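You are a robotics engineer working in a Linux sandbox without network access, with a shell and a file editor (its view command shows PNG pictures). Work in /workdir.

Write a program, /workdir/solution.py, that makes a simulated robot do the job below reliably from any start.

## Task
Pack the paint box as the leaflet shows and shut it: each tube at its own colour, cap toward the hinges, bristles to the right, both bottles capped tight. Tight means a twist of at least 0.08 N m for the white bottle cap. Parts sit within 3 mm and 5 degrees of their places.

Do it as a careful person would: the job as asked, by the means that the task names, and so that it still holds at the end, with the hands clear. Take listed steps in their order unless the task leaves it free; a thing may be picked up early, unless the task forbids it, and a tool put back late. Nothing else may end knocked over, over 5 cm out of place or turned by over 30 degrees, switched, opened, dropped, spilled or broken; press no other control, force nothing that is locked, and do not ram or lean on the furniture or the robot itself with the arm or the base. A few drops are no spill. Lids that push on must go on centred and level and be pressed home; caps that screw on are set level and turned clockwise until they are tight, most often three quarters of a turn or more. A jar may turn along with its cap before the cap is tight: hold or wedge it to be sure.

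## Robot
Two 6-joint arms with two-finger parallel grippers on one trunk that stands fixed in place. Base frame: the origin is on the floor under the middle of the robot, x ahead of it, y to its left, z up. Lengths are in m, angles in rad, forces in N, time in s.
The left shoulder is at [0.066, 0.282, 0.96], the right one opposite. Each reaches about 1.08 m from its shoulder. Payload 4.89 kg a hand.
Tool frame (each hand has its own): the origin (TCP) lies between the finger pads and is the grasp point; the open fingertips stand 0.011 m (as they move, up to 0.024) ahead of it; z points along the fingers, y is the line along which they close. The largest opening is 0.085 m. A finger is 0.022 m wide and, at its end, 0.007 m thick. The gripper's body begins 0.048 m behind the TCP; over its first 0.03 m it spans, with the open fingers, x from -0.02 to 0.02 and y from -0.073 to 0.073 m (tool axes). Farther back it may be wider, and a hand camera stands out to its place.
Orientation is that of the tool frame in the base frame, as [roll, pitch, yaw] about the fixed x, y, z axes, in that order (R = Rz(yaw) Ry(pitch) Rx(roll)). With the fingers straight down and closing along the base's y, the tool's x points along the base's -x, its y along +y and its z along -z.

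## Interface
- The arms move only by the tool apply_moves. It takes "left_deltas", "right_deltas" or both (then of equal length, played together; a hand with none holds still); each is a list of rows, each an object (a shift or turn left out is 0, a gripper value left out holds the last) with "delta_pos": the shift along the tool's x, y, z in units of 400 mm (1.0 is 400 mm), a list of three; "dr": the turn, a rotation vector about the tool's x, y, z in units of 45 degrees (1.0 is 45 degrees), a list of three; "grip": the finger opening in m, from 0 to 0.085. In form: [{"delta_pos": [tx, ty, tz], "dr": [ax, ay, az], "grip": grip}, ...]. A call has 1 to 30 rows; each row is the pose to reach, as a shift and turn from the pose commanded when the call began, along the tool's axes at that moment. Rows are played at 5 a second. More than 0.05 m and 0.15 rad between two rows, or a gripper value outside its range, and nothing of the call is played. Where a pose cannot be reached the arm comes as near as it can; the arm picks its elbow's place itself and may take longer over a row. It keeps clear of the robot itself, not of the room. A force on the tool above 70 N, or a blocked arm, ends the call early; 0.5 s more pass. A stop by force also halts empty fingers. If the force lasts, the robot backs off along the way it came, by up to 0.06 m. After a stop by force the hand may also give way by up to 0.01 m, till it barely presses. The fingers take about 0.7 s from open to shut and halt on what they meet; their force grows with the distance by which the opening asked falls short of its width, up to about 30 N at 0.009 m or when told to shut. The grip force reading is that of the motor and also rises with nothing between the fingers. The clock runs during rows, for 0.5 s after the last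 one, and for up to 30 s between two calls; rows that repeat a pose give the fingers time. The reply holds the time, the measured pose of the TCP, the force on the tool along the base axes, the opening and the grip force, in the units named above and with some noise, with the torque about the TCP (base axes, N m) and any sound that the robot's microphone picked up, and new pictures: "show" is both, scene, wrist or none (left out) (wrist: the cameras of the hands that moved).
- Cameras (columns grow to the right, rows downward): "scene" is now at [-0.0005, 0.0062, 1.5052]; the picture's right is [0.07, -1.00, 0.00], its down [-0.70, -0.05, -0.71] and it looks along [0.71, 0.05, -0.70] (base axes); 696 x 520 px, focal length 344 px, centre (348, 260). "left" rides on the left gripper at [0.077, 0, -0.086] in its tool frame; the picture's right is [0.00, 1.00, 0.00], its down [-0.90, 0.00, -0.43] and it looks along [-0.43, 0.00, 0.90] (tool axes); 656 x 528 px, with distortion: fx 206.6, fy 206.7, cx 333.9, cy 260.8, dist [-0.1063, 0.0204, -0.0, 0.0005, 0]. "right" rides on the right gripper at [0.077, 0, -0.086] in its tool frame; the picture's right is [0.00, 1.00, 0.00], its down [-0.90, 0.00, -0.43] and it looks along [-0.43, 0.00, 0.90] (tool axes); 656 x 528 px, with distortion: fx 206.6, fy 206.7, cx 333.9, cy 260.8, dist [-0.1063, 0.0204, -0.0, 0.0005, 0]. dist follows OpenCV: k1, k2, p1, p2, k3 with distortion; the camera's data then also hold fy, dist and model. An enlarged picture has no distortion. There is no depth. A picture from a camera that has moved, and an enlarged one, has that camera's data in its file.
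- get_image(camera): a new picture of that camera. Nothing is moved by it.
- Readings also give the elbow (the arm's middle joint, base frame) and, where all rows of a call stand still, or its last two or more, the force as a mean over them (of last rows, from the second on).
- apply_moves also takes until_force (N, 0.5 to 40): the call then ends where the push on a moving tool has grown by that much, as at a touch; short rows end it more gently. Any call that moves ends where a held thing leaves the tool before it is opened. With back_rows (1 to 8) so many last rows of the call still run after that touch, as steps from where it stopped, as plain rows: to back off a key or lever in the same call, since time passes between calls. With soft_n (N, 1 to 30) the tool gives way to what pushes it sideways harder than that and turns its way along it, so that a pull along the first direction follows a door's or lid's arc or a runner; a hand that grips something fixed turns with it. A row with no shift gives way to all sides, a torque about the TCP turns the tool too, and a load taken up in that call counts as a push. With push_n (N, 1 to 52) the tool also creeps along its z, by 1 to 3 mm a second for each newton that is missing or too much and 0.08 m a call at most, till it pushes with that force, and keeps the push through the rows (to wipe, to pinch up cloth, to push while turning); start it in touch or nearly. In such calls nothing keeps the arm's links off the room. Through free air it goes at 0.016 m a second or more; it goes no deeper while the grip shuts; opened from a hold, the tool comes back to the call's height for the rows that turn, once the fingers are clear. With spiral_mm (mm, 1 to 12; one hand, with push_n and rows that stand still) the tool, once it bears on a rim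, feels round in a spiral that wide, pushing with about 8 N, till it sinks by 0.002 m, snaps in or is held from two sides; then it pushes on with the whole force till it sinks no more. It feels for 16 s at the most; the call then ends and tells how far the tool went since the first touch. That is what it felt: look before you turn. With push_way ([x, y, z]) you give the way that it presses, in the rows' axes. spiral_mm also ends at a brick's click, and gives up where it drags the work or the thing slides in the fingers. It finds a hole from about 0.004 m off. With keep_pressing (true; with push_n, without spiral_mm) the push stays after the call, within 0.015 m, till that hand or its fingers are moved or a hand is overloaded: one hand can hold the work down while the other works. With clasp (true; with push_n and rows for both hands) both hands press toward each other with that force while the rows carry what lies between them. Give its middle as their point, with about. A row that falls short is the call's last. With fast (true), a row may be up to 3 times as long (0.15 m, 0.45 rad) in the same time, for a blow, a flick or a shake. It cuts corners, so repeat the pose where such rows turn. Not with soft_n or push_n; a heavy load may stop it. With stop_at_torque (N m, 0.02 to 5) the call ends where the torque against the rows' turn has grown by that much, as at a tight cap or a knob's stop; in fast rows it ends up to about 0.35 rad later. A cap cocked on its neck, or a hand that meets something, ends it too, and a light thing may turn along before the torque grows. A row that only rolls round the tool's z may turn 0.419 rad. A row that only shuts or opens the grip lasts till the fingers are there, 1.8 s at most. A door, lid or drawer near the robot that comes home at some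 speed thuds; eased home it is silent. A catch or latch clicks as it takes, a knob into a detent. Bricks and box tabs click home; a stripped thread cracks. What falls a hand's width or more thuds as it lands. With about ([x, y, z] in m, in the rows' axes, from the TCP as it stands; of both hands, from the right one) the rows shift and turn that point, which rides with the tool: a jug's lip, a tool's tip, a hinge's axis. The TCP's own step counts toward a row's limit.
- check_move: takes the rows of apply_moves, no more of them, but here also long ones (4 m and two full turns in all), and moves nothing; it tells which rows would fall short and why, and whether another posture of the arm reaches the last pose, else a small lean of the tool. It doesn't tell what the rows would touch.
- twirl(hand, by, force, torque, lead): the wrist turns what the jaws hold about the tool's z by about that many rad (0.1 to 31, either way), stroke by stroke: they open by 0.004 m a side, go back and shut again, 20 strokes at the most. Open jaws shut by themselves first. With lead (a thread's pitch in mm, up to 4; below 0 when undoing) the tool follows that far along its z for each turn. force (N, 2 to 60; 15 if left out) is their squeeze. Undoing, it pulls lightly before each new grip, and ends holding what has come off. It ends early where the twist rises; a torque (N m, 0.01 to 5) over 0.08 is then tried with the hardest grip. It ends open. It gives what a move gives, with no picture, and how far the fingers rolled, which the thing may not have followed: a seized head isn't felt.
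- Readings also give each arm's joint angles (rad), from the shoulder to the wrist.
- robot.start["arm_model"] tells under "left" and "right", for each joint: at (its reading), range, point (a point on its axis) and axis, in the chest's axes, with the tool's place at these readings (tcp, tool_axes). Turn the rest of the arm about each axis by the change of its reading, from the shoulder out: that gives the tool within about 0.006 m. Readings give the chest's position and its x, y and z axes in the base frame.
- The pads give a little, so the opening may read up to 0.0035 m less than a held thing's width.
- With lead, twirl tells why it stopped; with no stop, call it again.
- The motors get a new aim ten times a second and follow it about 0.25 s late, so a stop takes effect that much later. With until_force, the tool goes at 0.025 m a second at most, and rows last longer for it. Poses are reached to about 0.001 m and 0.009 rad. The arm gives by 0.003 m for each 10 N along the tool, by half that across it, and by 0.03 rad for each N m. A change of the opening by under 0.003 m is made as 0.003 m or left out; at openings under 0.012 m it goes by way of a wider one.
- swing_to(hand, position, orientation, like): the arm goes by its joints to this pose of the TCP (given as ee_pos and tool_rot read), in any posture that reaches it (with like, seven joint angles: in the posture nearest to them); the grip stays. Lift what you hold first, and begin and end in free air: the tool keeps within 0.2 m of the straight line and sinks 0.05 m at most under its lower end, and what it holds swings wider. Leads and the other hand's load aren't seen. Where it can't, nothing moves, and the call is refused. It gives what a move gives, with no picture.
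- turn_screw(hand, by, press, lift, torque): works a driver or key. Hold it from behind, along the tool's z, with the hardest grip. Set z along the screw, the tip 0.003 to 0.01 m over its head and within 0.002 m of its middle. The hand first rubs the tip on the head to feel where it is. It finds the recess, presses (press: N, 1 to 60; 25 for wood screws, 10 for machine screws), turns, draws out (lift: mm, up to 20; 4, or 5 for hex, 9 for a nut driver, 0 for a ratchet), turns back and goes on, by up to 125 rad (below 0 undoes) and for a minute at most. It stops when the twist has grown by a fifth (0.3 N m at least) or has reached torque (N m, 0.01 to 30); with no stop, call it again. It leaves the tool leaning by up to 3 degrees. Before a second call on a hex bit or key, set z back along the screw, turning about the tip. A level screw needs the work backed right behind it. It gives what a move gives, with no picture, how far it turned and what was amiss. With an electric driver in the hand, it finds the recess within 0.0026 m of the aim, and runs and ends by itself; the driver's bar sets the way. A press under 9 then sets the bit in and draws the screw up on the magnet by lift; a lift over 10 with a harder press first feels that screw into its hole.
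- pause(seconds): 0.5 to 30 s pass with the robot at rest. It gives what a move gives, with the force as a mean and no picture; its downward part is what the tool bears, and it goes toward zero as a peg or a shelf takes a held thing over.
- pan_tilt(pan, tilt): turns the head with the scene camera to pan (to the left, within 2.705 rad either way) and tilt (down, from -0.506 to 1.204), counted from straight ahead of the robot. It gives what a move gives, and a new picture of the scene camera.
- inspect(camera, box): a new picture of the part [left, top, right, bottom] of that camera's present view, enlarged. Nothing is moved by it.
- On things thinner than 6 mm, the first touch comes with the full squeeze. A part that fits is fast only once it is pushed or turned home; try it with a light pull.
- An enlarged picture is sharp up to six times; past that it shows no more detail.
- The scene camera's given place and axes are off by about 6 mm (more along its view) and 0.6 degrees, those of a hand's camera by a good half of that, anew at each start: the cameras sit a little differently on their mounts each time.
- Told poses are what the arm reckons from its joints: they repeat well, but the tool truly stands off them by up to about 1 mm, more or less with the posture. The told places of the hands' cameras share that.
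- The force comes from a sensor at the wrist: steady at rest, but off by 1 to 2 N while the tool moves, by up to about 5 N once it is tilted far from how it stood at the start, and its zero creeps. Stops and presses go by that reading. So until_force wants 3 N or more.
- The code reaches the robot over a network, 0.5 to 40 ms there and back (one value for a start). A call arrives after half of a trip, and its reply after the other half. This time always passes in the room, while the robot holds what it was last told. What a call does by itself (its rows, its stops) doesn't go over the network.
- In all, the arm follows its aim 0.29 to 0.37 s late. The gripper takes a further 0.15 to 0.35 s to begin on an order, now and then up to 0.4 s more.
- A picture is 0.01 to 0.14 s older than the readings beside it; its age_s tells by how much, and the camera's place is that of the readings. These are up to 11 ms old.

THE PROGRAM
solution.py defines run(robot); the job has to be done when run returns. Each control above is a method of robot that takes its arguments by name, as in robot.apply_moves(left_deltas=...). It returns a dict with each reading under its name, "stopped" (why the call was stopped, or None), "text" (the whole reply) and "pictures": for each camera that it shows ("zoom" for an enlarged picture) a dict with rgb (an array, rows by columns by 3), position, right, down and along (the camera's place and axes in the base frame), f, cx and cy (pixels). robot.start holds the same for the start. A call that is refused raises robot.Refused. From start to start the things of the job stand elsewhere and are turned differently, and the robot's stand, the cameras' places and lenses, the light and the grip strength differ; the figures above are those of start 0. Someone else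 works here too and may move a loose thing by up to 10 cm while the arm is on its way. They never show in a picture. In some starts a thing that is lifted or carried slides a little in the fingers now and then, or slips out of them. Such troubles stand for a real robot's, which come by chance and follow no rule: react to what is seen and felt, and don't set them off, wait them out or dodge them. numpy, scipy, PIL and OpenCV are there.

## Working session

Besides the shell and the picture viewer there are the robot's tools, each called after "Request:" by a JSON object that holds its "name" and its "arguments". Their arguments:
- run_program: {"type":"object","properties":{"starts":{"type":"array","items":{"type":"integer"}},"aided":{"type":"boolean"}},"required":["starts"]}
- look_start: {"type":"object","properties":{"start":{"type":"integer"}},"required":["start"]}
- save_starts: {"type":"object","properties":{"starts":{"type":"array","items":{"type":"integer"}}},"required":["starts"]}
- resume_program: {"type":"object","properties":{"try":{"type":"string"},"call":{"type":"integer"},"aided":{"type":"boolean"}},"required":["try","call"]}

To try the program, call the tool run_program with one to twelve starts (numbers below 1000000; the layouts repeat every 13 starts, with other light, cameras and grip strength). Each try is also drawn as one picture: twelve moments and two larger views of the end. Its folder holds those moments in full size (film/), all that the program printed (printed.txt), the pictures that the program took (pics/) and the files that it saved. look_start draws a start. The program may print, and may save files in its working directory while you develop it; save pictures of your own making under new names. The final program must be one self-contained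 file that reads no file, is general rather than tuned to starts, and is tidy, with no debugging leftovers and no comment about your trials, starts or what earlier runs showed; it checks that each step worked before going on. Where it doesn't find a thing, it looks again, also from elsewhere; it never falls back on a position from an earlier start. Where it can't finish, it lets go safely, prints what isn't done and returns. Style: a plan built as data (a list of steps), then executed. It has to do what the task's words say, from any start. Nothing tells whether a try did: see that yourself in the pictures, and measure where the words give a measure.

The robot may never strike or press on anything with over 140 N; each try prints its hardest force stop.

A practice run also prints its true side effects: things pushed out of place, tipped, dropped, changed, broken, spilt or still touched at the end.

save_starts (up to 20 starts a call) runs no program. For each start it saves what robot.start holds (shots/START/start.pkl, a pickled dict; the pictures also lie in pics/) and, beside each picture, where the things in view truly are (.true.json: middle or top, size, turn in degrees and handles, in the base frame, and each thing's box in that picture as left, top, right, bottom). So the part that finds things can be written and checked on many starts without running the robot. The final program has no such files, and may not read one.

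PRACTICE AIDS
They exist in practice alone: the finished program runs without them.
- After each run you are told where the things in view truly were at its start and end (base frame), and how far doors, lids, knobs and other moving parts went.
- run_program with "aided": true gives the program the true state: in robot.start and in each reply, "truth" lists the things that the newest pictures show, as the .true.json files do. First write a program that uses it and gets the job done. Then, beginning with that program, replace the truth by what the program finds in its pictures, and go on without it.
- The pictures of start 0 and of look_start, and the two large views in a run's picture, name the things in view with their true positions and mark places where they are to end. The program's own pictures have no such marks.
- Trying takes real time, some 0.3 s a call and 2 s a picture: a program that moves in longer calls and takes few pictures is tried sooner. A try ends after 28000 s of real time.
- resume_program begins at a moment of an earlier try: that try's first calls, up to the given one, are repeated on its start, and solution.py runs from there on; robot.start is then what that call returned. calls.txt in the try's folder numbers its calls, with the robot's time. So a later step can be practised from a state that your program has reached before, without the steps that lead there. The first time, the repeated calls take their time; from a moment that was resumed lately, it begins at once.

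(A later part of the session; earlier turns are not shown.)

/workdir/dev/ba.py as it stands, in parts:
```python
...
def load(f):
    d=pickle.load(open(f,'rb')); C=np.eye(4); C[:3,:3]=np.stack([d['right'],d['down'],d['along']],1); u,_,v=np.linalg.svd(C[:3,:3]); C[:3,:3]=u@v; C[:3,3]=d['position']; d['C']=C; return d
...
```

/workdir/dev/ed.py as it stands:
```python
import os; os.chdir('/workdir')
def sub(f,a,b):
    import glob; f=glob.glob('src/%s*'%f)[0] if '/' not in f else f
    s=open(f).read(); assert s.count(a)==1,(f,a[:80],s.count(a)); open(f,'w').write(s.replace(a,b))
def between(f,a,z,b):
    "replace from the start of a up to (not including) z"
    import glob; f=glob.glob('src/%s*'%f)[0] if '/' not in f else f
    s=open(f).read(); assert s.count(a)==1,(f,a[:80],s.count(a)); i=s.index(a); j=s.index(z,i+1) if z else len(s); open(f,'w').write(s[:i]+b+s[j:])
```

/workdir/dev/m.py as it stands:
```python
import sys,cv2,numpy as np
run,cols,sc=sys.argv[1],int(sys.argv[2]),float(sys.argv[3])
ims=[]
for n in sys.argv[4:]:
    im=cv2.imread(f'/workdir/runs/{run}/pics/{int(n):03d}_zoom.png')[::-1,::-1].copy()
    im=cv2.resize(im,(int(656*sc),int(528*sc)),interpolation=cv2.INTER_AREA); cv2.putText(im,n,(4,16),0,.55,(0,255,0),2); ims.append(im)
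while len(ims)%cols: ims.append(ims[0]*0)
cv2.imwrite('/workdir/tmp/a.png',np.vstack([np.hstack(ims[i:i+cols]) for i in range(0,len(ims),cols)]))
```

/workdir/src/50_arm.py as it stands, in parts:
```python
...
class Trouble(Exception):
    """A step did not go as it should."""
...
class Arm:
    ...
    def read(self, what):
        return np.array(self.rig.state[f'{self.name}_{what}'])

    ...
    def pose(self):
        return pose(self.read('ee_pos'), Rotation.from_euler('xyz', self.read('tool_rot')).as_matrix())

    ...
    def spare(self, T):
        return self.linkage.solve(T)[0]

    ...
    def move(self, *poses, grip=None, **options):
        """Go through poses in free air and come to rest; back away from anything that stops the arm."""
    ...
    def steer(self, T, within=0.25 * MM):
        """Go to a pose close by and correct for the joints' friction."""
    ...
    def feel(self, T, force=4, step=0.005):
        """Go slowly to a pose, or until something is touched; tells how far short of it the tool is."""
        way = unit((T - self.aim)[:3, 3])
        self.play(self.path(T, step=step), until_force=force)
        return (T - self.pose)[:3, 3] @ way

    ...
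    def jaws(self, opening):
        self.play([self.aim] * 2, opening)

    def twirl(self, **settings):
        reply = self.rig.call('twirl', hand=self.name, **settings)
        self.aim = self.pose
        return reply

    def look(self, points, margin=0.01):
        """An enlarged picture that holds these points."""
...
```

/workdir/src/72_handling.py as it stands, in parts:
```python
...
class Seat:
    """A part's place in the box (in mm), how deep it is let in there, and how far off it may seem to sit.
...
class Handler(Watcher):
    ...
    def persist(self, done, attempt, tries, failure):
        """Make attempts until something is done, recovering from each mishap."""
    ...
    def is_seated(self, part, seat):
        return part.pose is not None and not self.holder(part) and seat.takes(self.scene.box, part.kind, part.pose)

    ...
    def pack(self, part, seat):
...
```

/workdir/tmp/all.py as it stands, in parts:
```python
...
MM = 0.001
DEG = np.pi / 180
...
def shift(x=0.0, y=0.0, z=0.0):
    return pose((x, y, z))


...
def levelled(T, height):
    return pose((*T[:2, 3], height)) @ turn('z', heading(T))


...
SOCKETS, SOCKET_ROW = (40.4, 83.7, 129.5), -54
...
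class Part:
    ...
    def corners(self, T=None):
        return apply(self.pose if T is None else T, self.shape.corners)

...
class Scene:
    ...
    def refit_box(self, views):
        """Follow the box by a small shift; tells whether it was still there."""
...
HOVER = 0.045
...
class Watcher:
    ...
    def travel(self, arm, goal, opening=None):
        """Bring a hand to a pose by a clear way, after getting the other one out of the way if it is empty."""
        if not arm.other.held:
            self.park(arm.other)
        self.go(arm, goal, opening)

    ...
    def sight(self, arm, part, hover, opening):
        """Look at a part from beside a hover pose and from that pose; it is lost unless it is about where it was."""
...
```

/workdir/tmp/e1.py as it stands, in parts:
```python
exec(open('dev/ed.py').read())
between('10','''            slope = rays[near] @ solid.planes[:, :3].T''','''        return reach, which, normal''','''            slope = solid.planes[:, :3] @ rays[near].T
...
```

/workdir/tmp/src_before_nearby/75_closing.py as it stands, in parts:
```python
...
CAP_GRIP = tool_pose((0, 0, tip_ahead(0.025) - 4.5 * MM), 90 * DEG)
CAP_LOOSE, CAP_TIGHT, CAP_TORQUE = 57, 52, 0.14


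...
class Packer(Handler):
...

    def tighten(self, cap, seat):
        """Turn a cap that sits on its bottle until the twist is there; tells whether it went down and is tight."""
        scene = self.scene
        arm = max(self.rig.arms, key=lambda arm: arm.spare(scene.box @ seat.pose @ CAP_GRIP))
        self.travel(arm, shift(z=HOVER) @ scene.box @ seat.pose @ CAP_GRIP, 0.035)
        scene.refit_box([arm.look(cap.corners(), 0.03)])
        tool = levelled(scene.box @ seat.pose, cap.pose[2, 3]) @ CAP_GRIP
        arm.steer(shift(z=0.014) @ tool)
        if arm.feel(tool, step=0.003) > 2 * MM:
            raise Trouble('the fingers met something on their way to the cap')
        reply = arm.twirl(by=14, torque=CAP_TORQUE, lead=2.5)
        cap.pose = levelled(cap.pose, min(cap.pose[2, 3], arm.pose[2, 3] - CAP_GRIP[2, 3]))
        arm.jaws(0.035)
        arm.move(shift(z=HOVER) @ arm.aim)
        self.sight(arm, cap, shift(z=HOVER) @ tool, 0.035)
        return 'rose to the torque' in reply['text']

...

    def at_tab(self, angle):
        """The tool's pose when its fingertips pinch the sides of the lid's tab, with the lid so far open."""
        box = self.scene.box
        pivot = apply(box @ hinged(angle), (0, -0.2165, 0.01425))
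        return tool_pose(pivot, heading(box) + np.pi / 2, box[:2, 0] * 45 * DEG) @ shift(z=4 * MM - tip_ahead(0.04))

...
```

View /workdir/tmp/a.png

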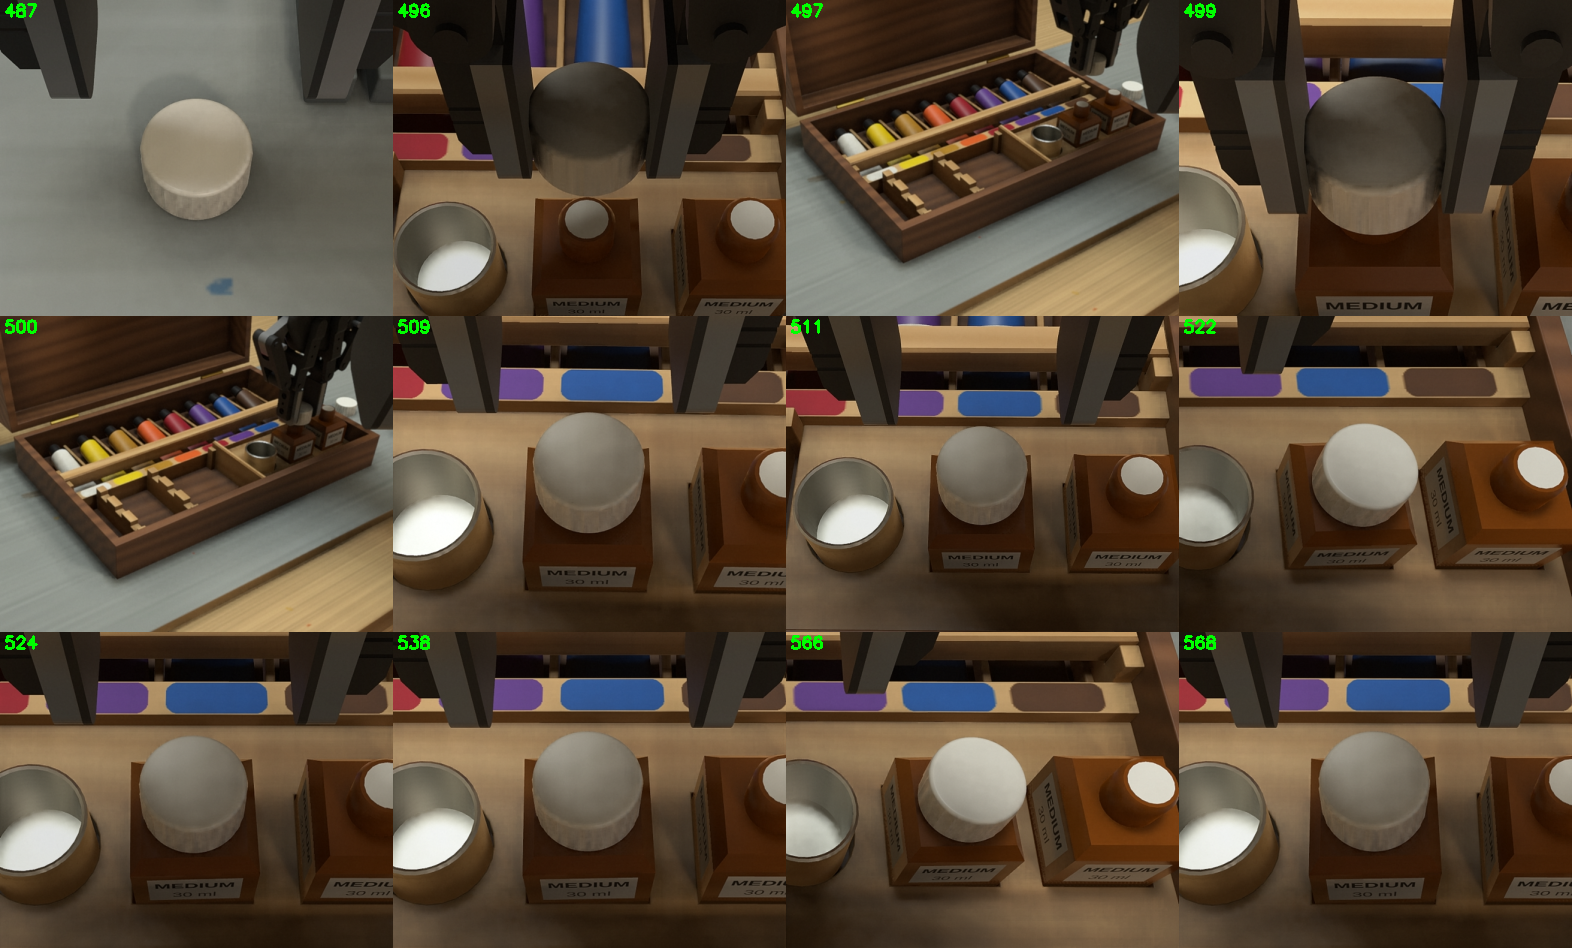

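```bash
cd /workdir && for s in 104 105 106 107 108 109 110 111; do echo -n "$s: "; grep -B1 twirl runs/048_start$s/calls.txt | grep -v -- -- | awk '{if($4=="twirl") printf "%s(%.0fs) ", $1, $2-p; p=$2}'; echo; done; grep -h "twirl" runs/04[56]*/log.txt | cut -c1-260 | head -20
cat > solution.py <<'EOF'
import numpy as np
def run(robot):
    print(robot.start['right_ee_pos'], robot.start['right_gripper_width'])
    for k in range(2):
        r = robot.twirl(hand='right', by=14, torque=0.14, lead=2.5)
        print([l for l in r['text'].split('\n') if not l.startswith(('left', 'chest', 'head'))])
        r = robot.get_image(camera='right')
        print([(a['name'], a['centre']) for a in r.get('truth', []) if 'cap' in a['name'] or 'bottle' in a['name'] or 'paint box' in a['name']])
EOF
```

```text
104: 442(49s) 483(49s) 
105: 470(48s) 484(12s) 498(12s) 512(13s) 
106: 413(48s) 452(48s) 466(12s) 480(12s) 494(12s) 
107: 418(50s) 454(50s) 
108: 407(49s) 469(49s) 
109: 386(49s) 422(48s) 
110: 417(49s) 454(49s) 
111: 444(50s) 458(13s) 472(14s) 486(13s) 525(52s) 
  919/529    > twirl fingers rolled: 9.372 | strokes: 6 | stopped: the twist at the wrist rose to the torque asked for
 1023/570    > twirl fingers rolled: 9.512 | strokes: 6 | stopped: the twist at the wrist rose to the torque asked for
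  632/427    > twirl fingers rolled: 9.442 | strokes: 6 | stopped: the twist at the wrist rose to the torque asked for
  660/441    > twirl fingers rolled: 0.017 | strokes: 2 | stopped: the twist at the wrist rose to the torque asked for
  687/455    > twirl fingers rolled: 0.017 | strokes: 2 | stopped: the twist at the wrist rose to the torque asked for
  774/491    > twirl fingers rolled: 9.163 | strokes: 6 | stopped: the twist at the wrist rose to the torque asked for
  798/516    > twirl fingers rolled: 9.495 | strokes: 6 | stopped: the twist at the wrist rose to the torque asked for
  886/552    > twirl fingers rolled: 9.233 | strokes: 6 | stopped: the twist at the wrist rose to the torque asked for
  785/509    > twirl fingers rolled: 9.495 | strokes: 6 | stopped: the twist at the wrist rose to the torque asked for
  876/549    > twirl fingers rolled: 9.215 | strokes: 6 | stopped: the twist at the wrist rose to the torque asked for
  590/398    > twirl fingers rolled: 9.477 | strokes: 6 | stopped: the twist at the wrist rose to the torque asked for
  680/434    > twirl fingers rolled: 9.215 | strokes: 6 | stopped: the twist at the wrist rose to the torque asked for
  707/448    > twirl fingers rolled: 0.105 | strokes: 2 | stopped: the twist at the wrist rose to the torque asked for
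  710/444    > twirl fingers rolled: 9.18 | strokes: 6 | stopped: the twist at the wrist rose to the torque asked for
  801/486    > twirl fingers rolled: 9.18 | strokes: 6 | stopped: the twist at the wrist rose to the torque asked for
  622/421    > twirl fingers rolled: 9.46 | strokes: 6 | stopped: the twist at the wrist rose to the torque asked for
  711/458    > twirl fingers rolled: 9.18 | strokes: 6 | stopped: the twist at the wrist rose to the torque asked for
  624/425    > twirl fingers rolled: 9.18 | strokes: 6 | stopped: the twist at the wrist rose to the torque asked for
  650/439    > twirl fingers rolled: 0.105 | strokes: 2 | stopped: the twist at the wrist rose to the torque asked for
  676/453    > twirl fingers rolled: 0.017 | strokes: 2 | stopped: the twist at the wrist rose to the torque asked for
```

Request:
{"name": "resume_program", "arguments": {"try": "048_start105", "call": 469, "aided": true}}

```text
start 105: the program ran to its end; ended at 734 s after 4 calls; force stops 0; side effects: none; picture: runs/049_start105/film.png
truly, at the start (base frame, m): walnut paint box middle [0.822, 0.012, 0.771], turned -91.0 degrees; small white paint tube middle [0.891, 0.347, 0.758], turned -86.0 degrees; small yellow paint tube middle [0.75, 0.29, 0.758], turned -86.0 degrees; small ochre paint tube middle [0.888, 0.225, 0.758], turned -91.0 degrees; small orange paint tube middle [0.753, 0.412, 0.758], turned -96.0 degrees; small crimson paint tube middle [0.89, 0.286, 0.758], turned -96.0 degrees; small violet paint tube middle [0.748, 0.229, 0.758], turned -96.0 degrees; small blue paint tube middle [0.751, 0.351, 0.758], turned -91.0 degrees; small umber paint tube middle [0.909, 0.46, 0.746], turned 105.0 degrees; tube keeper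 bar middle [0.663, 0.101, 0.759], turned -93.0 degrees; box divider middle [0.893, -0.385, 0.767], turned -91.0 degrees; box dipper middle [0.936, -0.472, 0.755], turned 53.0 degrees; square medium bottle middle [0.902, -0.219, 0.777], turned -121.0 degrees; square medium bottle middle [0.91, -0.324, 0.777], turned -166.0 degrees; short black brush middle [0.685, -0.29, 0.768], turned -91.0 degrees; short black brush middle [0.725, -0.291, 0.768], turned -91.0 degrees
truly, at the end (base frame, m): walnut paint box middle [0.822, 0.012, 0.771], turned -91.0 degrees; small white paint tube middle [0.871, 0.135, 0.764], turned -93.0 degrees; small yellow paint tube middle [0.87, 0.1, 0.764], turned -91.0 degrees; small ochre paint tube middle [0.87, 0.065, 0.764], turned -91.0 degrees; small orange paint tube middle [0.87, 0.028, 0.764], turned -92.0 degrees; small crimson paint tube middle [0.867, -0.007, 0.764], turned -91.0 degrees; small violet paint tube middle [0.867, -0.043, 0.764], turned -91.0 degrees; small blue paint tube middle [0.866, -0.079, 0.764], turned -91.0 degrees; small umber paint tube middle [0.865, -0.115, 0.764], turned -90.0 degrees; tube keeper bar middle [0.835, 0.012, 0.781], turned -91.0 degrees; box divider middle [0.768, 0.003, 0.773], turned -92.0 degrees; box dipper middle [0.768, -0.026, 0.773], turned 112.0 degrees; square medium bottle middle [0.766, -0.116, 0.783], turned -1.0 degrees; square medium bottle middle [0.766, -0.07, 0.783], turned -91.0 degrees; short black brush middle [0.685, -0.29, 0.768], turned -91.0 degrees; short black brush middle [0.725, -0.291, 0.768], turned -91.0 degrees
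[0.7665, -0.0699, 0.8294] 0.0352
['time: 721.4', 'right_ee_pos: [0.7666, -0.0688, 0.8267]', 'right_tool_rot: [3.138, -0.008, -2.353]', 'right_force: [0.4, -1.6, -0.1]', 'right_mean force: [0.46, -1.5, 0.13]', 'right_wrist_torque: [0.23, 0.08, 0.0]', 'right_gripper_width: 0.0379', 'right_gripper_force: 0.0', 'right_joint angles: [0.291, 0.867, 0.0, 1.14, 1.997, 1.571, -0.497]', 'right_elbow: [0.3681, -0.3201, 1.2351]', 'fingers rolled: 9.512', 'strokes: 6', 'stopped: the twist at the wrist rose to the torque asked for']
[('walnut paint box', [0.822, 0.012, 0.771]), ('square medium bottle', [0.766, -0.116, 0.783]), ('square medium bottle', [0.766, -0.07, 0.783])]
['time: 734.0', 'right_ee_pos: [0.7667, -0.0687, 0.8269]', 'right_tool_rot: [3.138, -0.007, -2.552]', 'right_force: [0.1, -0.5, 0.0]', 'right_mean force: [0.04, -0.72, 0.08]', 'right_wrist_torque: [0.08, 0.05, 0.02]', 'right_gripper_width: 0.0376', 'right_gripper_force: 0.1', 'right_joint angles: [0.29, 0.867, 0.0, 1.14, 1.998, 1.571, -0.298]', 'right_elbow: [0.3681, -0.3201, 1.2351]', 'fingers rolled: 0.017', 'strokes: 2', 'stopped: the twist at the wrist rose to the torque asked for']
[('walnut paint box', [0.822, 0.012, 0.771]), ('square medium bottle', [0.766, -0.116, 0.783]), ('square medium bottle', [0.766, -0.07, 0.783])]
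```

```bash
cd /workdir; cp tmp/tidy_v1.py solution.py; for f in runs/04[3-6]*/log.txt runs/039*/log.txt; do if [ $(grep -c "> twirl" $f) -gt 2 ]; then echo $f; grep -A7 "> twirl" $f | grep -E "twirl|settled|seated|box v" | cut -c1-170; fi; done | head -120
```

```text
runs/046_start100/log.txt
  632/427    > twirl fingers rolled: 9.442 | strokes: 6 | stopped: the twist at the wrist rose to the torque asked for
  639/433   box v126 True [-0.2  0.4 -0.6  0.  -0.   0.1]
  639/433   settled v126 cap [59, 59, 53] [-0.4 -0.4 -0.   0.   0.  -0.5]
  639/433 seated cap False [53] [-1.2 -0.8  2.5  0.  -0.  -0.3] 
  639/433 seated cap True [53] [-1.2 -0.8 -0.   0.  -0.  -0.3] 
  640/435   box v127 True [-0.1 -0.8  0.8  0.  -0.   0. ]
  660/441    > twirl fingers rolled: 0.017 | strokes: 2 | stopped: the twist at the wrist rose to the torque asked for
  666/447   box v129 True [ 0.2  0.2 -0.1 -0.  -0.  -0. ]
  666/447   settled v129 cap [70, 71, 64] [ 0.8  0.  -0.2  0.   0.   0. ]
  666/447 seated cap False [64] [-0.4 -0.8  2.3  0.   0.  -0.3] 
  666/447 seated cap True [64] [-0.4 -0.8 -0.2  0.   0.  -0.3] 
  667/449   box v130 True [-0.   0.2 -0.4  0.   0.  -0.1]
  687/455    > twirl fingers rolled: 0.017 | strokes: 2 | stopped: the twist at the wrist rose to the torque asked for
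  691/461   box v132 True [-0.2  0.   0.  -0.  -0.   0. ]
  691/461   settled v132 cap [67, 67, 65] [-0.3  0.1 -0.2  0.  -0.   0. ]
  691/461 seated cap True [65] [-0.7 -0.6  2.1  0.  -0.  -0.2] 
  774/491    > twirl fingers rolled: 9.163 | strokes: 6 | stopped: the twist at the wrist rose to the torque asked for
  779/497   box v142 True [ 0.3  0.3 -0.1 -0.  -0.  -0.1]
  779/497   settled v142 cap [73, 74, 74] [-0.3  0.9 -2.9  2.1 -0.  -0.4]
  779/497 seated cap True [74] [-0.2 -0.2  0.9  2.1 -0.  -0.1] 
runs/046_start93/log.txt
  590/398    > twirl fingers rolled: 9.477 | strokes: 6 | stopped: the twist at the wrist rose to the torque asked for
  597/404   box v113 True [ 0.5 -0.4  0.3 -0.  -0.  -0.1]
  597/404   settled v113 cap [70, 72, 72] [-0.4  0.1 -2.5  1.8  0.9  1.4]
  597/404 seated cap True [72] [-0.2 -0.1  0.8  1.8  0.9 -0.1] 
  680/434    > twirl fingers rolled: 9.215 | strokes: 6 | stopped: the twist at the wrist rose to the torque asked for
  686/440   box v123 True [-0.   0.4 -0.7 -0.  -0.  -0.1]
  686/440   settled v123 cap [68, 72, 62] [ 0.6  0.4 -0.2  0.   0.   1. ]
  686/440 seated cap False [62] [-0.1 -0.6  2.5  0.   0.  -0. ] 
  686/440 seated cap True [62] [-0.1 -0.6 -0.   0.   0.  -0. ] 
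  688/442   box v124 True [-0.  -0.4  0.5  0.   0.   0.1]
  707/448    > twirl fingers rolled: 0.105 | strokes: 2 | stopped: the twist at the wrist rose to the torque asked for
  713/454   box v126 True [-0.1  0.4 -0.3 -0.   0.  -0. ]
  713/454   settled v126 cap [72, 73, 69] [-0.3  0.2 -0.2  0.  -0.  -0.1]
  713/454 seated cap True [69] [-0.3 -0.4  1.7  0.  -0.  -0.1] 
runs/046_start97/log.txt
  624/425    > twirl fingers rolled: 9.18 | strokes: 6 | stopped: the twist at the wrist rose to the torque asked for
  629/431   box v114 True [ 0.5  0.5  0.4 -0.   0.  -0.2]
  629/431   settled v114 cap [74, 74, 68] [-0.2 -0.2 -0.2  0.  -0.   0.2]
  629/431 seated cap False [68] [ 0.1 -1.   2.7  0.  -0.   0.1] 
  629/431 seated cap True [68] [ 0.1 -1.   0.2  0.  -0.   0.1] 
  631/433   box v115 True [-0.2 -0.6 -0.3  0.  -0.   0.2]
  650/439    > twirl fingers rolled: 0.105 | strokes: 2 | stopped: the twist at the wrist rose to the torque asked for
  655/445   box v117 True [ 0.3  0.1  0.1 -0.  -0.  -0.1]
  655/445   settled v117 cap [76, 76, 73] [-0.8 -0.  -0.1  0.   0.  -0.1]
  655/445 seated cap False [73] [-0.7 -1.   2.6  0.  -0.  -0. ] 
  655/445 seated cap True [73] [-0.7 -1.   0.1  0.  -0.  -0. ] 
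  657/447   box v118 True [-0.3  0.4 -0.3  0.  -0.  -0. ]
  676/453    > twirl fingers rolled: 0.017 | strokes: 2 | stopped: the twist at the wrist rose to the torque asked for
  682/459   box v120 True [-0.1 -0.2 -0.1 -0.   0.   0. ]
  682/459   settled v120 cap [71, 72, 66] [ 0.4  0.1 -0.2  0.  -0.  -0. ]
  682/459 seated cap False [66] [-0.3 -0.9  2.4  0.  -0.  -0. ] 
  682/459 seated cap True [66] [-0.3 -0.9 -0.1  0.  -0.  -0. ] 
  684/461   box v121 True [ 0.  -0.3  0.4  0.  -0.   0.1]
  703/467    > twirl fingers rolled: 0.105 | strokes: 2 | stopped: the twist at the wrist rose to the torque asked for
  709/473   box v123 True [-0.2  0.3 -0.4 -0.  -0.  -0.2]
  709/473   settled v123 cap [71, 72, 63] [ 0.2  0.1 -0.1  0.  -0.   0.1]
  709/473 seated cap True [63] [-0.1 -0.8  2.2  0.  -0.   0.1] 
  788/501    > twirl fingers rolled: 9.18 | strokes: 6 | stopped: the twist at the wrist rose to the torque asked for
  793/507   box v133 True [ 0.2  0.1  0.3 -0.  -0.  -0.1]
  793/507   settled v133 cap [74, 73, 74] [-0.1  0.8 -2.2  1.7  1.3  0.5]
  793/507 seated cap True [74] [-0.1 -0.1  0.6  1.7  1.3  0.1] 
runs/039_start65/log.txt
  591/389    > twirl fingers rolled: 9.355 | strokes: 6 | stopped: the twist at the wrist rose to the torque asked for
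  596/395   box v109 True [-0.4  0.  -0.6 -0.  -0.  -0.1]
  596/395   settled v109 cap [78, 79, 71] [-0.8 -0.6 -0.2  0.   0.   0.7]
  596/395 seated cap False [71] [-0.3 -0.8  2.5  0.  -0.   0. ] 
  596/395 seated cap True [71] [-0.3 -0.8  0.   0.  -0.   0. ] 
  598/397   box v110 True [ 0.3 -0.2  0.5  0.   0.   0.2]
  618/403    > twirl fingers rolled: 0.0 | strokes: 2 | stopped: the twist at the wrist rose to the torque asked for
  624/409   box v112 True [-0.3  0.4 -0.5 -0.   0.  -0.2]
  624/409   settled v112 cap [74, 73, 74] [ 0.3  0.4 -1.8  1.9 -1.6 -0. ]
  624/409 seated cap True [74] [-0.  -0.4  0.7  1.9 -1.6 -0. ] 
  714/441    > twirl fingers rolled: 9.407 | strokes: 6 | stopped: the twist at the wrist rose to the torque asked for
  721/447   box v122 True [-0.2 -0.4 -0.4 -0.   0.   0.1]
  721/447   settled v122 cap [71, 71, 71] [-0.4  0.1 -2.6  1.5 -1.1  0.5]
  721/447 seated cap True [71] [-0.3 -0.2  1.   1.5 -1.1 -0. ] 
runs/039_start75/log.txt
  656/465    > twirl fingers rolled: 9.215 | strokes: 6 | stopped: the twist at the wrist rose to the torque asked for
  660/471   box v125 True [ 0.4 -0.3  0.5 -0.  -0.  -0. ]
  660/471   settled v125 cap [79, 78, 77] [-0.3 -0.1 -0.1  0.   0.   1.1]
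  660/471 seated cap False [77] [ 0.1 -0.7  2.3  0.   0.  -0.1] 
  660/471 seated cap True [77] [ 0.1 -0.7 -0.2  0.   0.  -0.1] 
  662/473   box v126 True [-0.2  0.1 -0.6  0.   0.   0. ]
  680/479    > twirl fingers rolled: 0.105 | strokes: 2 | stopped: the twist at the wrist rose to the torque asked for
  685/485   box v128 True [ 0.3 -0.   0.5 -0.  -0.  -0. ]
  685/485   settled v128 cap [77, 77, 73] [-0.5  0.2 -0.   0.   0.  -0. ]
  685/485 seated cap True [73] [-0.4 -0.5  1.7  0.   0.  -0.1] 
  764/515    > twirl fingers rolled: 9.215 | strokes: 6 | stopped: the twist at the wrist rose to the torque asked for
  769/521   box v138 True [-0.2  0.2 -0.5 -0.   0.  -0.1]
  769/521   settled v138 cap [72, 71, 64] [ 0.1  0.3 -0.1  0.  -0.  -0.2]
  769/521 seated cap True [64] [-0.2 -0.5  2.2  0.  -0.  -0.1] 
```

```bash
cd /workdir && python3 - <<'EOF'
exec(open('dev/ed.py').read())
sub('75', "CAP_LOOSE, CAP_TIGHT, CAP_TORQUE = 57, 52, 0.14\n",
 "# A cap's height in the box when loose and when tight (in mm), the turn between the two, and the twist that it is given.\nCAP_LOOSE, CAP_TIGHT, CAP_TURN, CAP_TORQUE = 57, 52, 3 * np.pi, 0.14\n")
s=open('src/75_closing.py').read()
a=s.index("    def tighten(self"); z=s.index("    def at_tab(self")
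s=s[:a]+'''    def tighten(self, cap, seat, twirls):
        """Turn a cap that sits on its bottle until the twist is there, note the twirl, and see how the cap sits then."""
        scene = self.scene
        arm = max(self.rig.arms, key=lambda arm: arm.spare(scene.box @ seat.pose @ CAP_GRIP))
        self.travel(arm, shift(z=HOVER) @ scene.box @ seat.pose @ CAP_GRIP, 0.035)
        scene.refit_box([arm.look(cap.corners(), 0.03)])
        tool = levelled(scene.box @ seat.pose, cap.pose[2, 3]) @ CAP_GRIP
        arm.steer(shift(z=0.014) @ tool)
        if arm.feel(tool, step=0.003) > 2 * MM:
            raise Trouble('the fingers met something on their way to the cap')
        twirls.append(arm.twirl(by=14, torque=CAP_TORQUE, lead=2.5))
        height = np.interp(sum(twirl['fingers rolled'] for twirl in twirls), (0, CAP_TURN), (CAP_LOOSE, CAP_TIGHT))
        cap.pose = levelled(scene.box @ seat.pose, scene.box[2, 3] + height * MM)
        arm.jaws(0.035)
        arm.move(shift(z=HOVER) @ arm.aim)
        self.sight(arm, cap, shift(z=HOVER) @ tool, 0.035)

    def screw_on(self, cap, x):
        """Set a cap on its bottle and turn it tight. A cocked one would bring the twist too, but it would not go down."""
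        loose = Seat((x, SOCKET_ROW, CAP_LOOSE), 6, off=(2.4, 2.4, 4), askew=10 * DEG)
        tight, twirls = Seat((x, SOCKET_ROW, CAP_TIGHT), 0, off=3, askew=6 * DEG), []

        def done():
            return twirls and 'rose to the torque' in twirls[-1]['text'] and self.is_seated(cap, tight)

        def attempt():
            if not self.is_seated(cap, tight):
                self.pack(cap, loose)
            self.tighten(cap, loose, twirls)

        self.persist(done, attempt, 4, 'the cap is not tight')

'''+s[z:]
open('src/75_closing.py','w').write(s)
EOF
cat > dev/seq.py <<'EOF'
# list the pictures of a tidy run with time, camera position
import sys,glob,json,re
run=sys.argv[1]; lo,hi=float(sys.argv[2]),float(sys.argv[3])
calls=[l.split() for l in open(f'/workdir/runs/{run}/calls.txt') if l[0].isdigit()]
ins=[c for c in calls if c[3]=='inspect']; pics=sorted(glob.glob(f'/workdir/runs/{run}/pics/*_zoom.json'))
for c,p in zip(ins,pics):
    if lo<=float(c[1])<=hi:
        d=json.load(open(p)); print('%s@%s/%s(%.2f,%.2f,%.2f)'%(re.findall(r'(\d+)_zoom',p)[0],c[0],c[1][:-2],*d['position']),end=' ')
print()
EOF
python dev/seq.py 048_start107 330 500; python dev/seq.py 048_start105 390 520;  python dev/seq.py 048_start104 330 520
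```

```text
271@239/332(0.72,0.12,0.93) 273@241/333(0.66,0.12,0.91) 280@248/343(0.60,0.13,0.92) 282@250/344(0.66,0.13,0.90) 285@253/349(0.62,0.07,0.99) 288@255/352(0.59,0.01,0.99) 290@257/354(0.62,-0.05,0.99) 293@259/375(0.62,0.06,0.93) 295@261/376(0.68,0.06,0.91) 300@265/398(0.62,-0.00,0.93) 302@267/399(0.68,0.00,0.91) 306@271/411(0.62,0.06,0.93) 308@273/412(0.68,0.06,0.91) 316@280/423(0.82,0.12,0.93) 317@281/423(0.41,-0.46,1.11) 319@283/425(0.82,0.12,0.91) 320@284/426(0.41,-0.46,1.11) 328@292/437(0.82,0.12,0.93) 333@296/446(0.83,-0.32,0.94) 335@298/447(0.83,-0.38,0.92) 343@306/460(0.68,0.00,0.93) 344@307/460(0.41,0.36,1.11) 346@309/461(0.68,0.00,0.92) 347@310/461(0.41,0.36,1.11) 356@318/475(0.68,0.00,0.93) 358@320/477(0.48,-0.20,0.85) 360@322/479(0.48,-0.26,0.83) 367@328/493(0.77,-0.05,0.95) 368@329/493(0.41,0.36,1.11) 370@331/495(0.77,-0.05,0.92) 371@332/495(0.41,0.36,1.11) 
311@274/396(0.78,0.08,0.99) 313@276/399(0.75,0.01,0.99) 315@278/401(0.78,-0.05,0.99) 319@281/412(0.60,-0.00,0.93) 321@283/413(0.66,-0.00,0.91) 329@291/423(0.72,-0.02,0.92) 331@293/425(0.66,-0.02,0.90) 337@298/435(0.62,0.17,0.99) 339@300/438(0.59,0.10,0.99) 341@302/440(0.62,0.04,0.99) 345@305/463(0.63,0.04,0.93) 347@307/464(0.69,0.04,0.91) 349@309/476(0.75,0.03,0.93) 351@311/477(0.69,0.04,0.91) 353@313/480(0.63,0.04,0.93) 355@315/481(0.69,0.04,0.91) 363@322/492(0.83,-0.09,0.93) 364@323/492(0.42,0.36,1.11) 366@325/494(0.83,-0.09,0.91) 367@326/494(0.42,0.36,1.11) 375@334/506(0.83,-0.10,0.93) 377@336/510(0.82,-0.32,0.94) 380@338/511(0.82,-0.38,0.92) 
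279@245/331(0.78,0.02,0.99) 282@248/342(0.82,0.02,0.99) 284@250/344(0.79,-0.04,0.99) 286@252/347(0.79,-0.15,0.98) 290@255/354(0.55,0.16,0.92) 292@257/355(0.61,0.17,0.91) 302@266/373(0.84,-0.01,0.95) 303@267/373(0.41,-0.46,1.11) 305@269/376(0.84,-0.01,0.92) 306@270/376(0.41,-0.46,1.11) 328@291/408(0.84,-0.01,0.94) 329@292/408(0.41,-0.46,1.11) 331@294/411(0.84,-0.01,0.91) 332@295/411(0.41,-0.46,1.11) 347@309/430(0.84,-0.01,0.94) 352@313/440(0.81,-0.37,0.94) 354@315/441(0.81,-0.31,0.92) 363@324/455(0.70,0.08,0.93) 364@325/455(0.41,0.36,1.10) 366@327/457(0.70,0.08,0.92) 367@328/457(0.41,0.36,1.10) 379@339/473(0.70,0.08,0.93) 381@341/476(0.74,-0.34,0.93) 383@343/478(0.74,-0.40,0.91) 392@351/492(0.73,-0.02,0.93) 393@352/492(0.41,0.36,1.10) 395@354/494(0.73,-0.02,0.90) 396@355/494(0.41,0.36,1.10) 404@363/505(0.73,-0.02,0.93) 406@365/507(0.86,-0.22,0.93) 408@367/508(0.92,-0.23,0.91) 
```

```bash
cd /workdir && python dev/m.py 048_start107 4 0.5 271 273 280 282 285 288 290 293 && cp tmp/a.png tmp/b1.png && python dev/m.py 048_start105 4 0.5 319 321 329 331 337 339 345 347 && cp tmp/a.png tmp/b2.png && python dev/m.py 048_start104 4 0.5 292 302 305 306 328 331 332 347 && python -c "
import cv2,numpy as np
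cv2.imwrite('tmp/a.png',np.vstack([cv2.imread('tmp/b1.png'),cv2.imread('tmp/b2.png')])); cv2.imwrite('tmp/b.png',cv2.imread('tmp/b1.png'))" ; sed -n 241,247p runs/048_start107/calls.txt | tr '\n' ';'; sed -n 283,291p runs/048_start105/calls.txt | tr '\n' ';'
```

```text
241 333.8 s inspect;242 336.5 s apply_moves;243 337.5 s apply_moves;244 339.3 s apply_moves;245 340.3 s apply_moves;246 341.8 s pause;247 343.2 s apply_moves;283 413.5 s inspect;284 416.0 s apply_moves;285 417.0 s apply_moves;286 418.0 s apply_moves;287 419.9 s apply_moves;288 421.0 s apply_moves;289 422.5 s pause;290 423.8 s apply_moves;291 423.9 s inspect;
```

View /workdir/tmp/a.png

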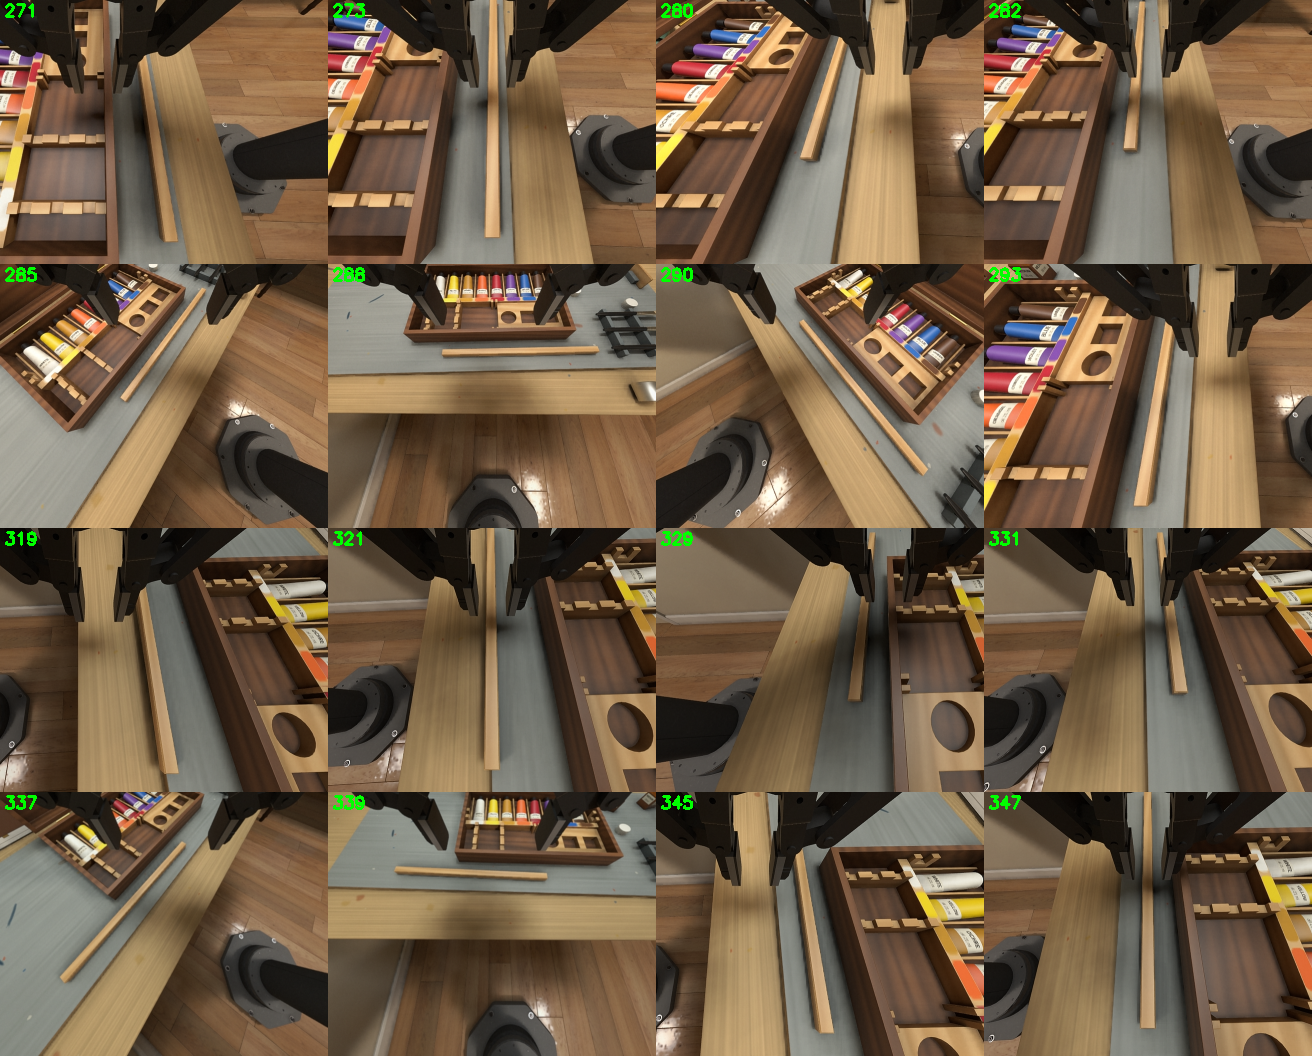

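```bash
cd /workdir && python dev/seq.py 048_start111 520 680; sed -n 270,292p runs/048_start104/calls.txt | tr '\n' ';' | sed 's/apply_moves/m/g'; python dev/m.py 048_start104 3 0.75 302 305 306 328 331 347
```

```text
398@358/523(0.73,-0.05,0.91) 400@360/526(0.83,-0.20,0.91) 402@362/528(0.83,-0.14,0.89) 410@369/541(0.78,-0.11,0.90) 411@370/542(0.41,0.36,1.11) 413@372/543(0.78,-0.11,0.87) 414@373/543(0.41,0.36,1.11) 422@381/554(0.78,-0.11,0.90) 424@383/559(0.82,-0.24,0.94) 426@385/561(0.85,-0.19,0.92) 429@388/564(0.87,-0.17,0.99) 431@390/567(0.84,-0.23,0.99) 433@392/570(0.87,-0.29,0.99) 436@394/579(0.81,-0.10,0.94) 438@396/580(0.78,-0.15,0.92) 444@402/593(0.78,-0.13,0.93) 445@403/593(0.41,0.36,1.11) 447@405/595(0.78,-0.13,0.90) 448@406/595(0.41,0.36,1.11) 456@414/606(0.78,-0.13,0.93) 458@416/609(0.79,-0.08,0.93) 461@418/611(0.79,-0.14,0.91) 467@424/621(0.70,-0.01,0.96) 468@425/621(0.41,0.36,1.11) 470@427/622(0.70,-0.01,0.92) 471@428/622(0.41,0.36,1.11) 479@436/632(0.70,-0.01,0.96) 481@438/634(0.70,-0.01,0.96) 
270 376.1 s inspect;271 378.4 s m;272 379.5 s m;273 380.6 s m;274 381.6 s m;275 383.9 s m;276 385.6 s m;277 386.7 s m;278 388.2 s m;279 389.9 s m;280 391.5 s m;281 393.4 s m;282 395.5 s m;283 397.9 s m;284 400.0 s m;285 401.1 s m;286 402.6 s m;287 404.8 s m;288 405.9 s m;289 407.4 s pause;290 408.5 s m;291 408.6 s inspect;292 408.7 s inspect;
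```

View /workdir/tmp/a.png

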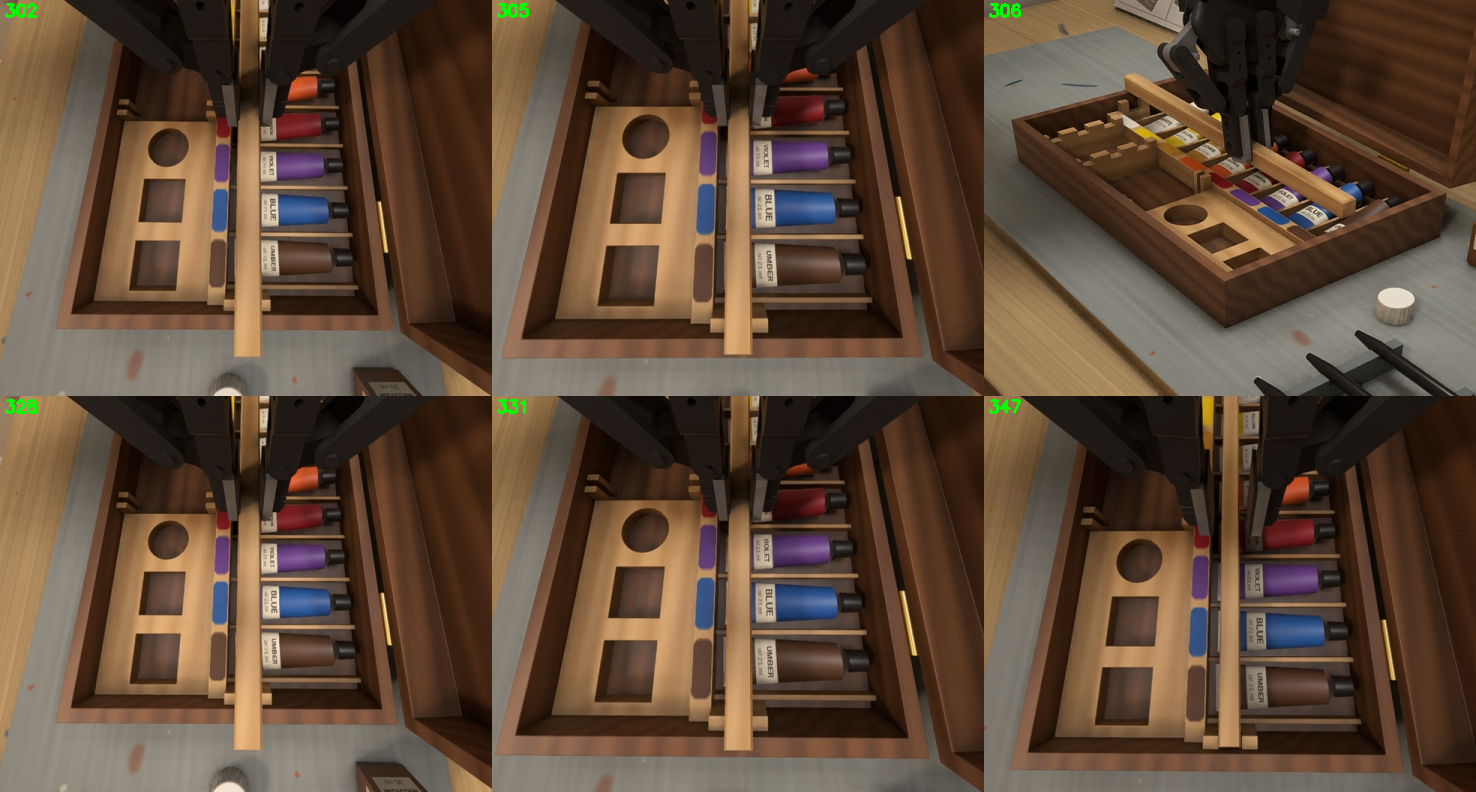

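```bash
cd /workdir && python dev/seq.py 048_start111 420 525; python - <<'EOF'
calls=[l.split() for l in open('/workdir/runs/048_start111/calls.txt') if l[0].isdigit()]
print(' '.join('%s:%s%s'%(c[0],c[1],c[3][0]) for c in calls if 430<float(c[1])<525))
EOF
```

```text
325@289/421(0.85,0.03,0.93) 330@293/431(0.83,-0.37,0.94) 332@295/432(0.83,-0.31,0.92) 339@302/444(0.70,0.06,0.93) 340@303/444(0.41,0.36,1.11) 342@305/446(0.70,0.06,0.92) 343@306/446(0.41,0.36,1.11) 361@323/477(0.70,0.06,0.93) 362@324/477(0.41,0.36,1.11) 364@326/479(0.70,0.06,0.92) 365@327/479(0.41,0.36,1.11) 374@335/492(0.70,0.06,0.93) 376@337/496(0.87,-0.19,0.93) 378@339/498(0.87,-0.25,0.91) 386@346/511(0.73,-0.05,0.91) 387@347/511(0.41,0.36,1.11) 389@349/513(0.73,-0.05,0.89) 390@350/513(0.41,0.36,1.11) 398@358/523(0.73,-0.05,0.91) 
292:431.6a 293:431.6i 294:432.9a 295:432.9i 296:434.4a 297:435.5a 298:437.6a 299:439.4a 300:440.7a 301:444.6a 302:444.6i 303:444.6i 304:446.5a 305:446.5i 306:446.6i 307:448.4a 308:449.5a 309:450.6a 310:451.7a 311:457.1a 312:458.8a 313:460.8a 314:462.5a 315:464.4a 316:466.5a 317:469.0a 318:471.1a 319:473.6a 320:474.7a 321:476.2p 322:477.3a 323:477.3i 324:477.4i 325:479.3a 326:479.3i 327:479.4i 328:481.2a 329:482.3a 330:483.4a 331:484.5a 332:490.2a 333:491.7a 334:492.8a 335:492.8i 336:496.5a 337:496.5i 338:498.0a 339:498.0i 340:500.5a 341:501.6a 342:503.8a 343:505.5a 344:506.8a 345:511.1a 346:511.1i 347:511.3i 348:513.1a 349:513.1i 350:513.2i 351:514.9a 352:516.0a 353:517.1a 354:518.2a 355:521.1a 356:522.6a 357:523.8a 358:523.8i
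```

```bash
cd /workdir && python dev/m.py 048_start111 3 0.75 339 342 343 361 364 374
```

```text
(no output)
```

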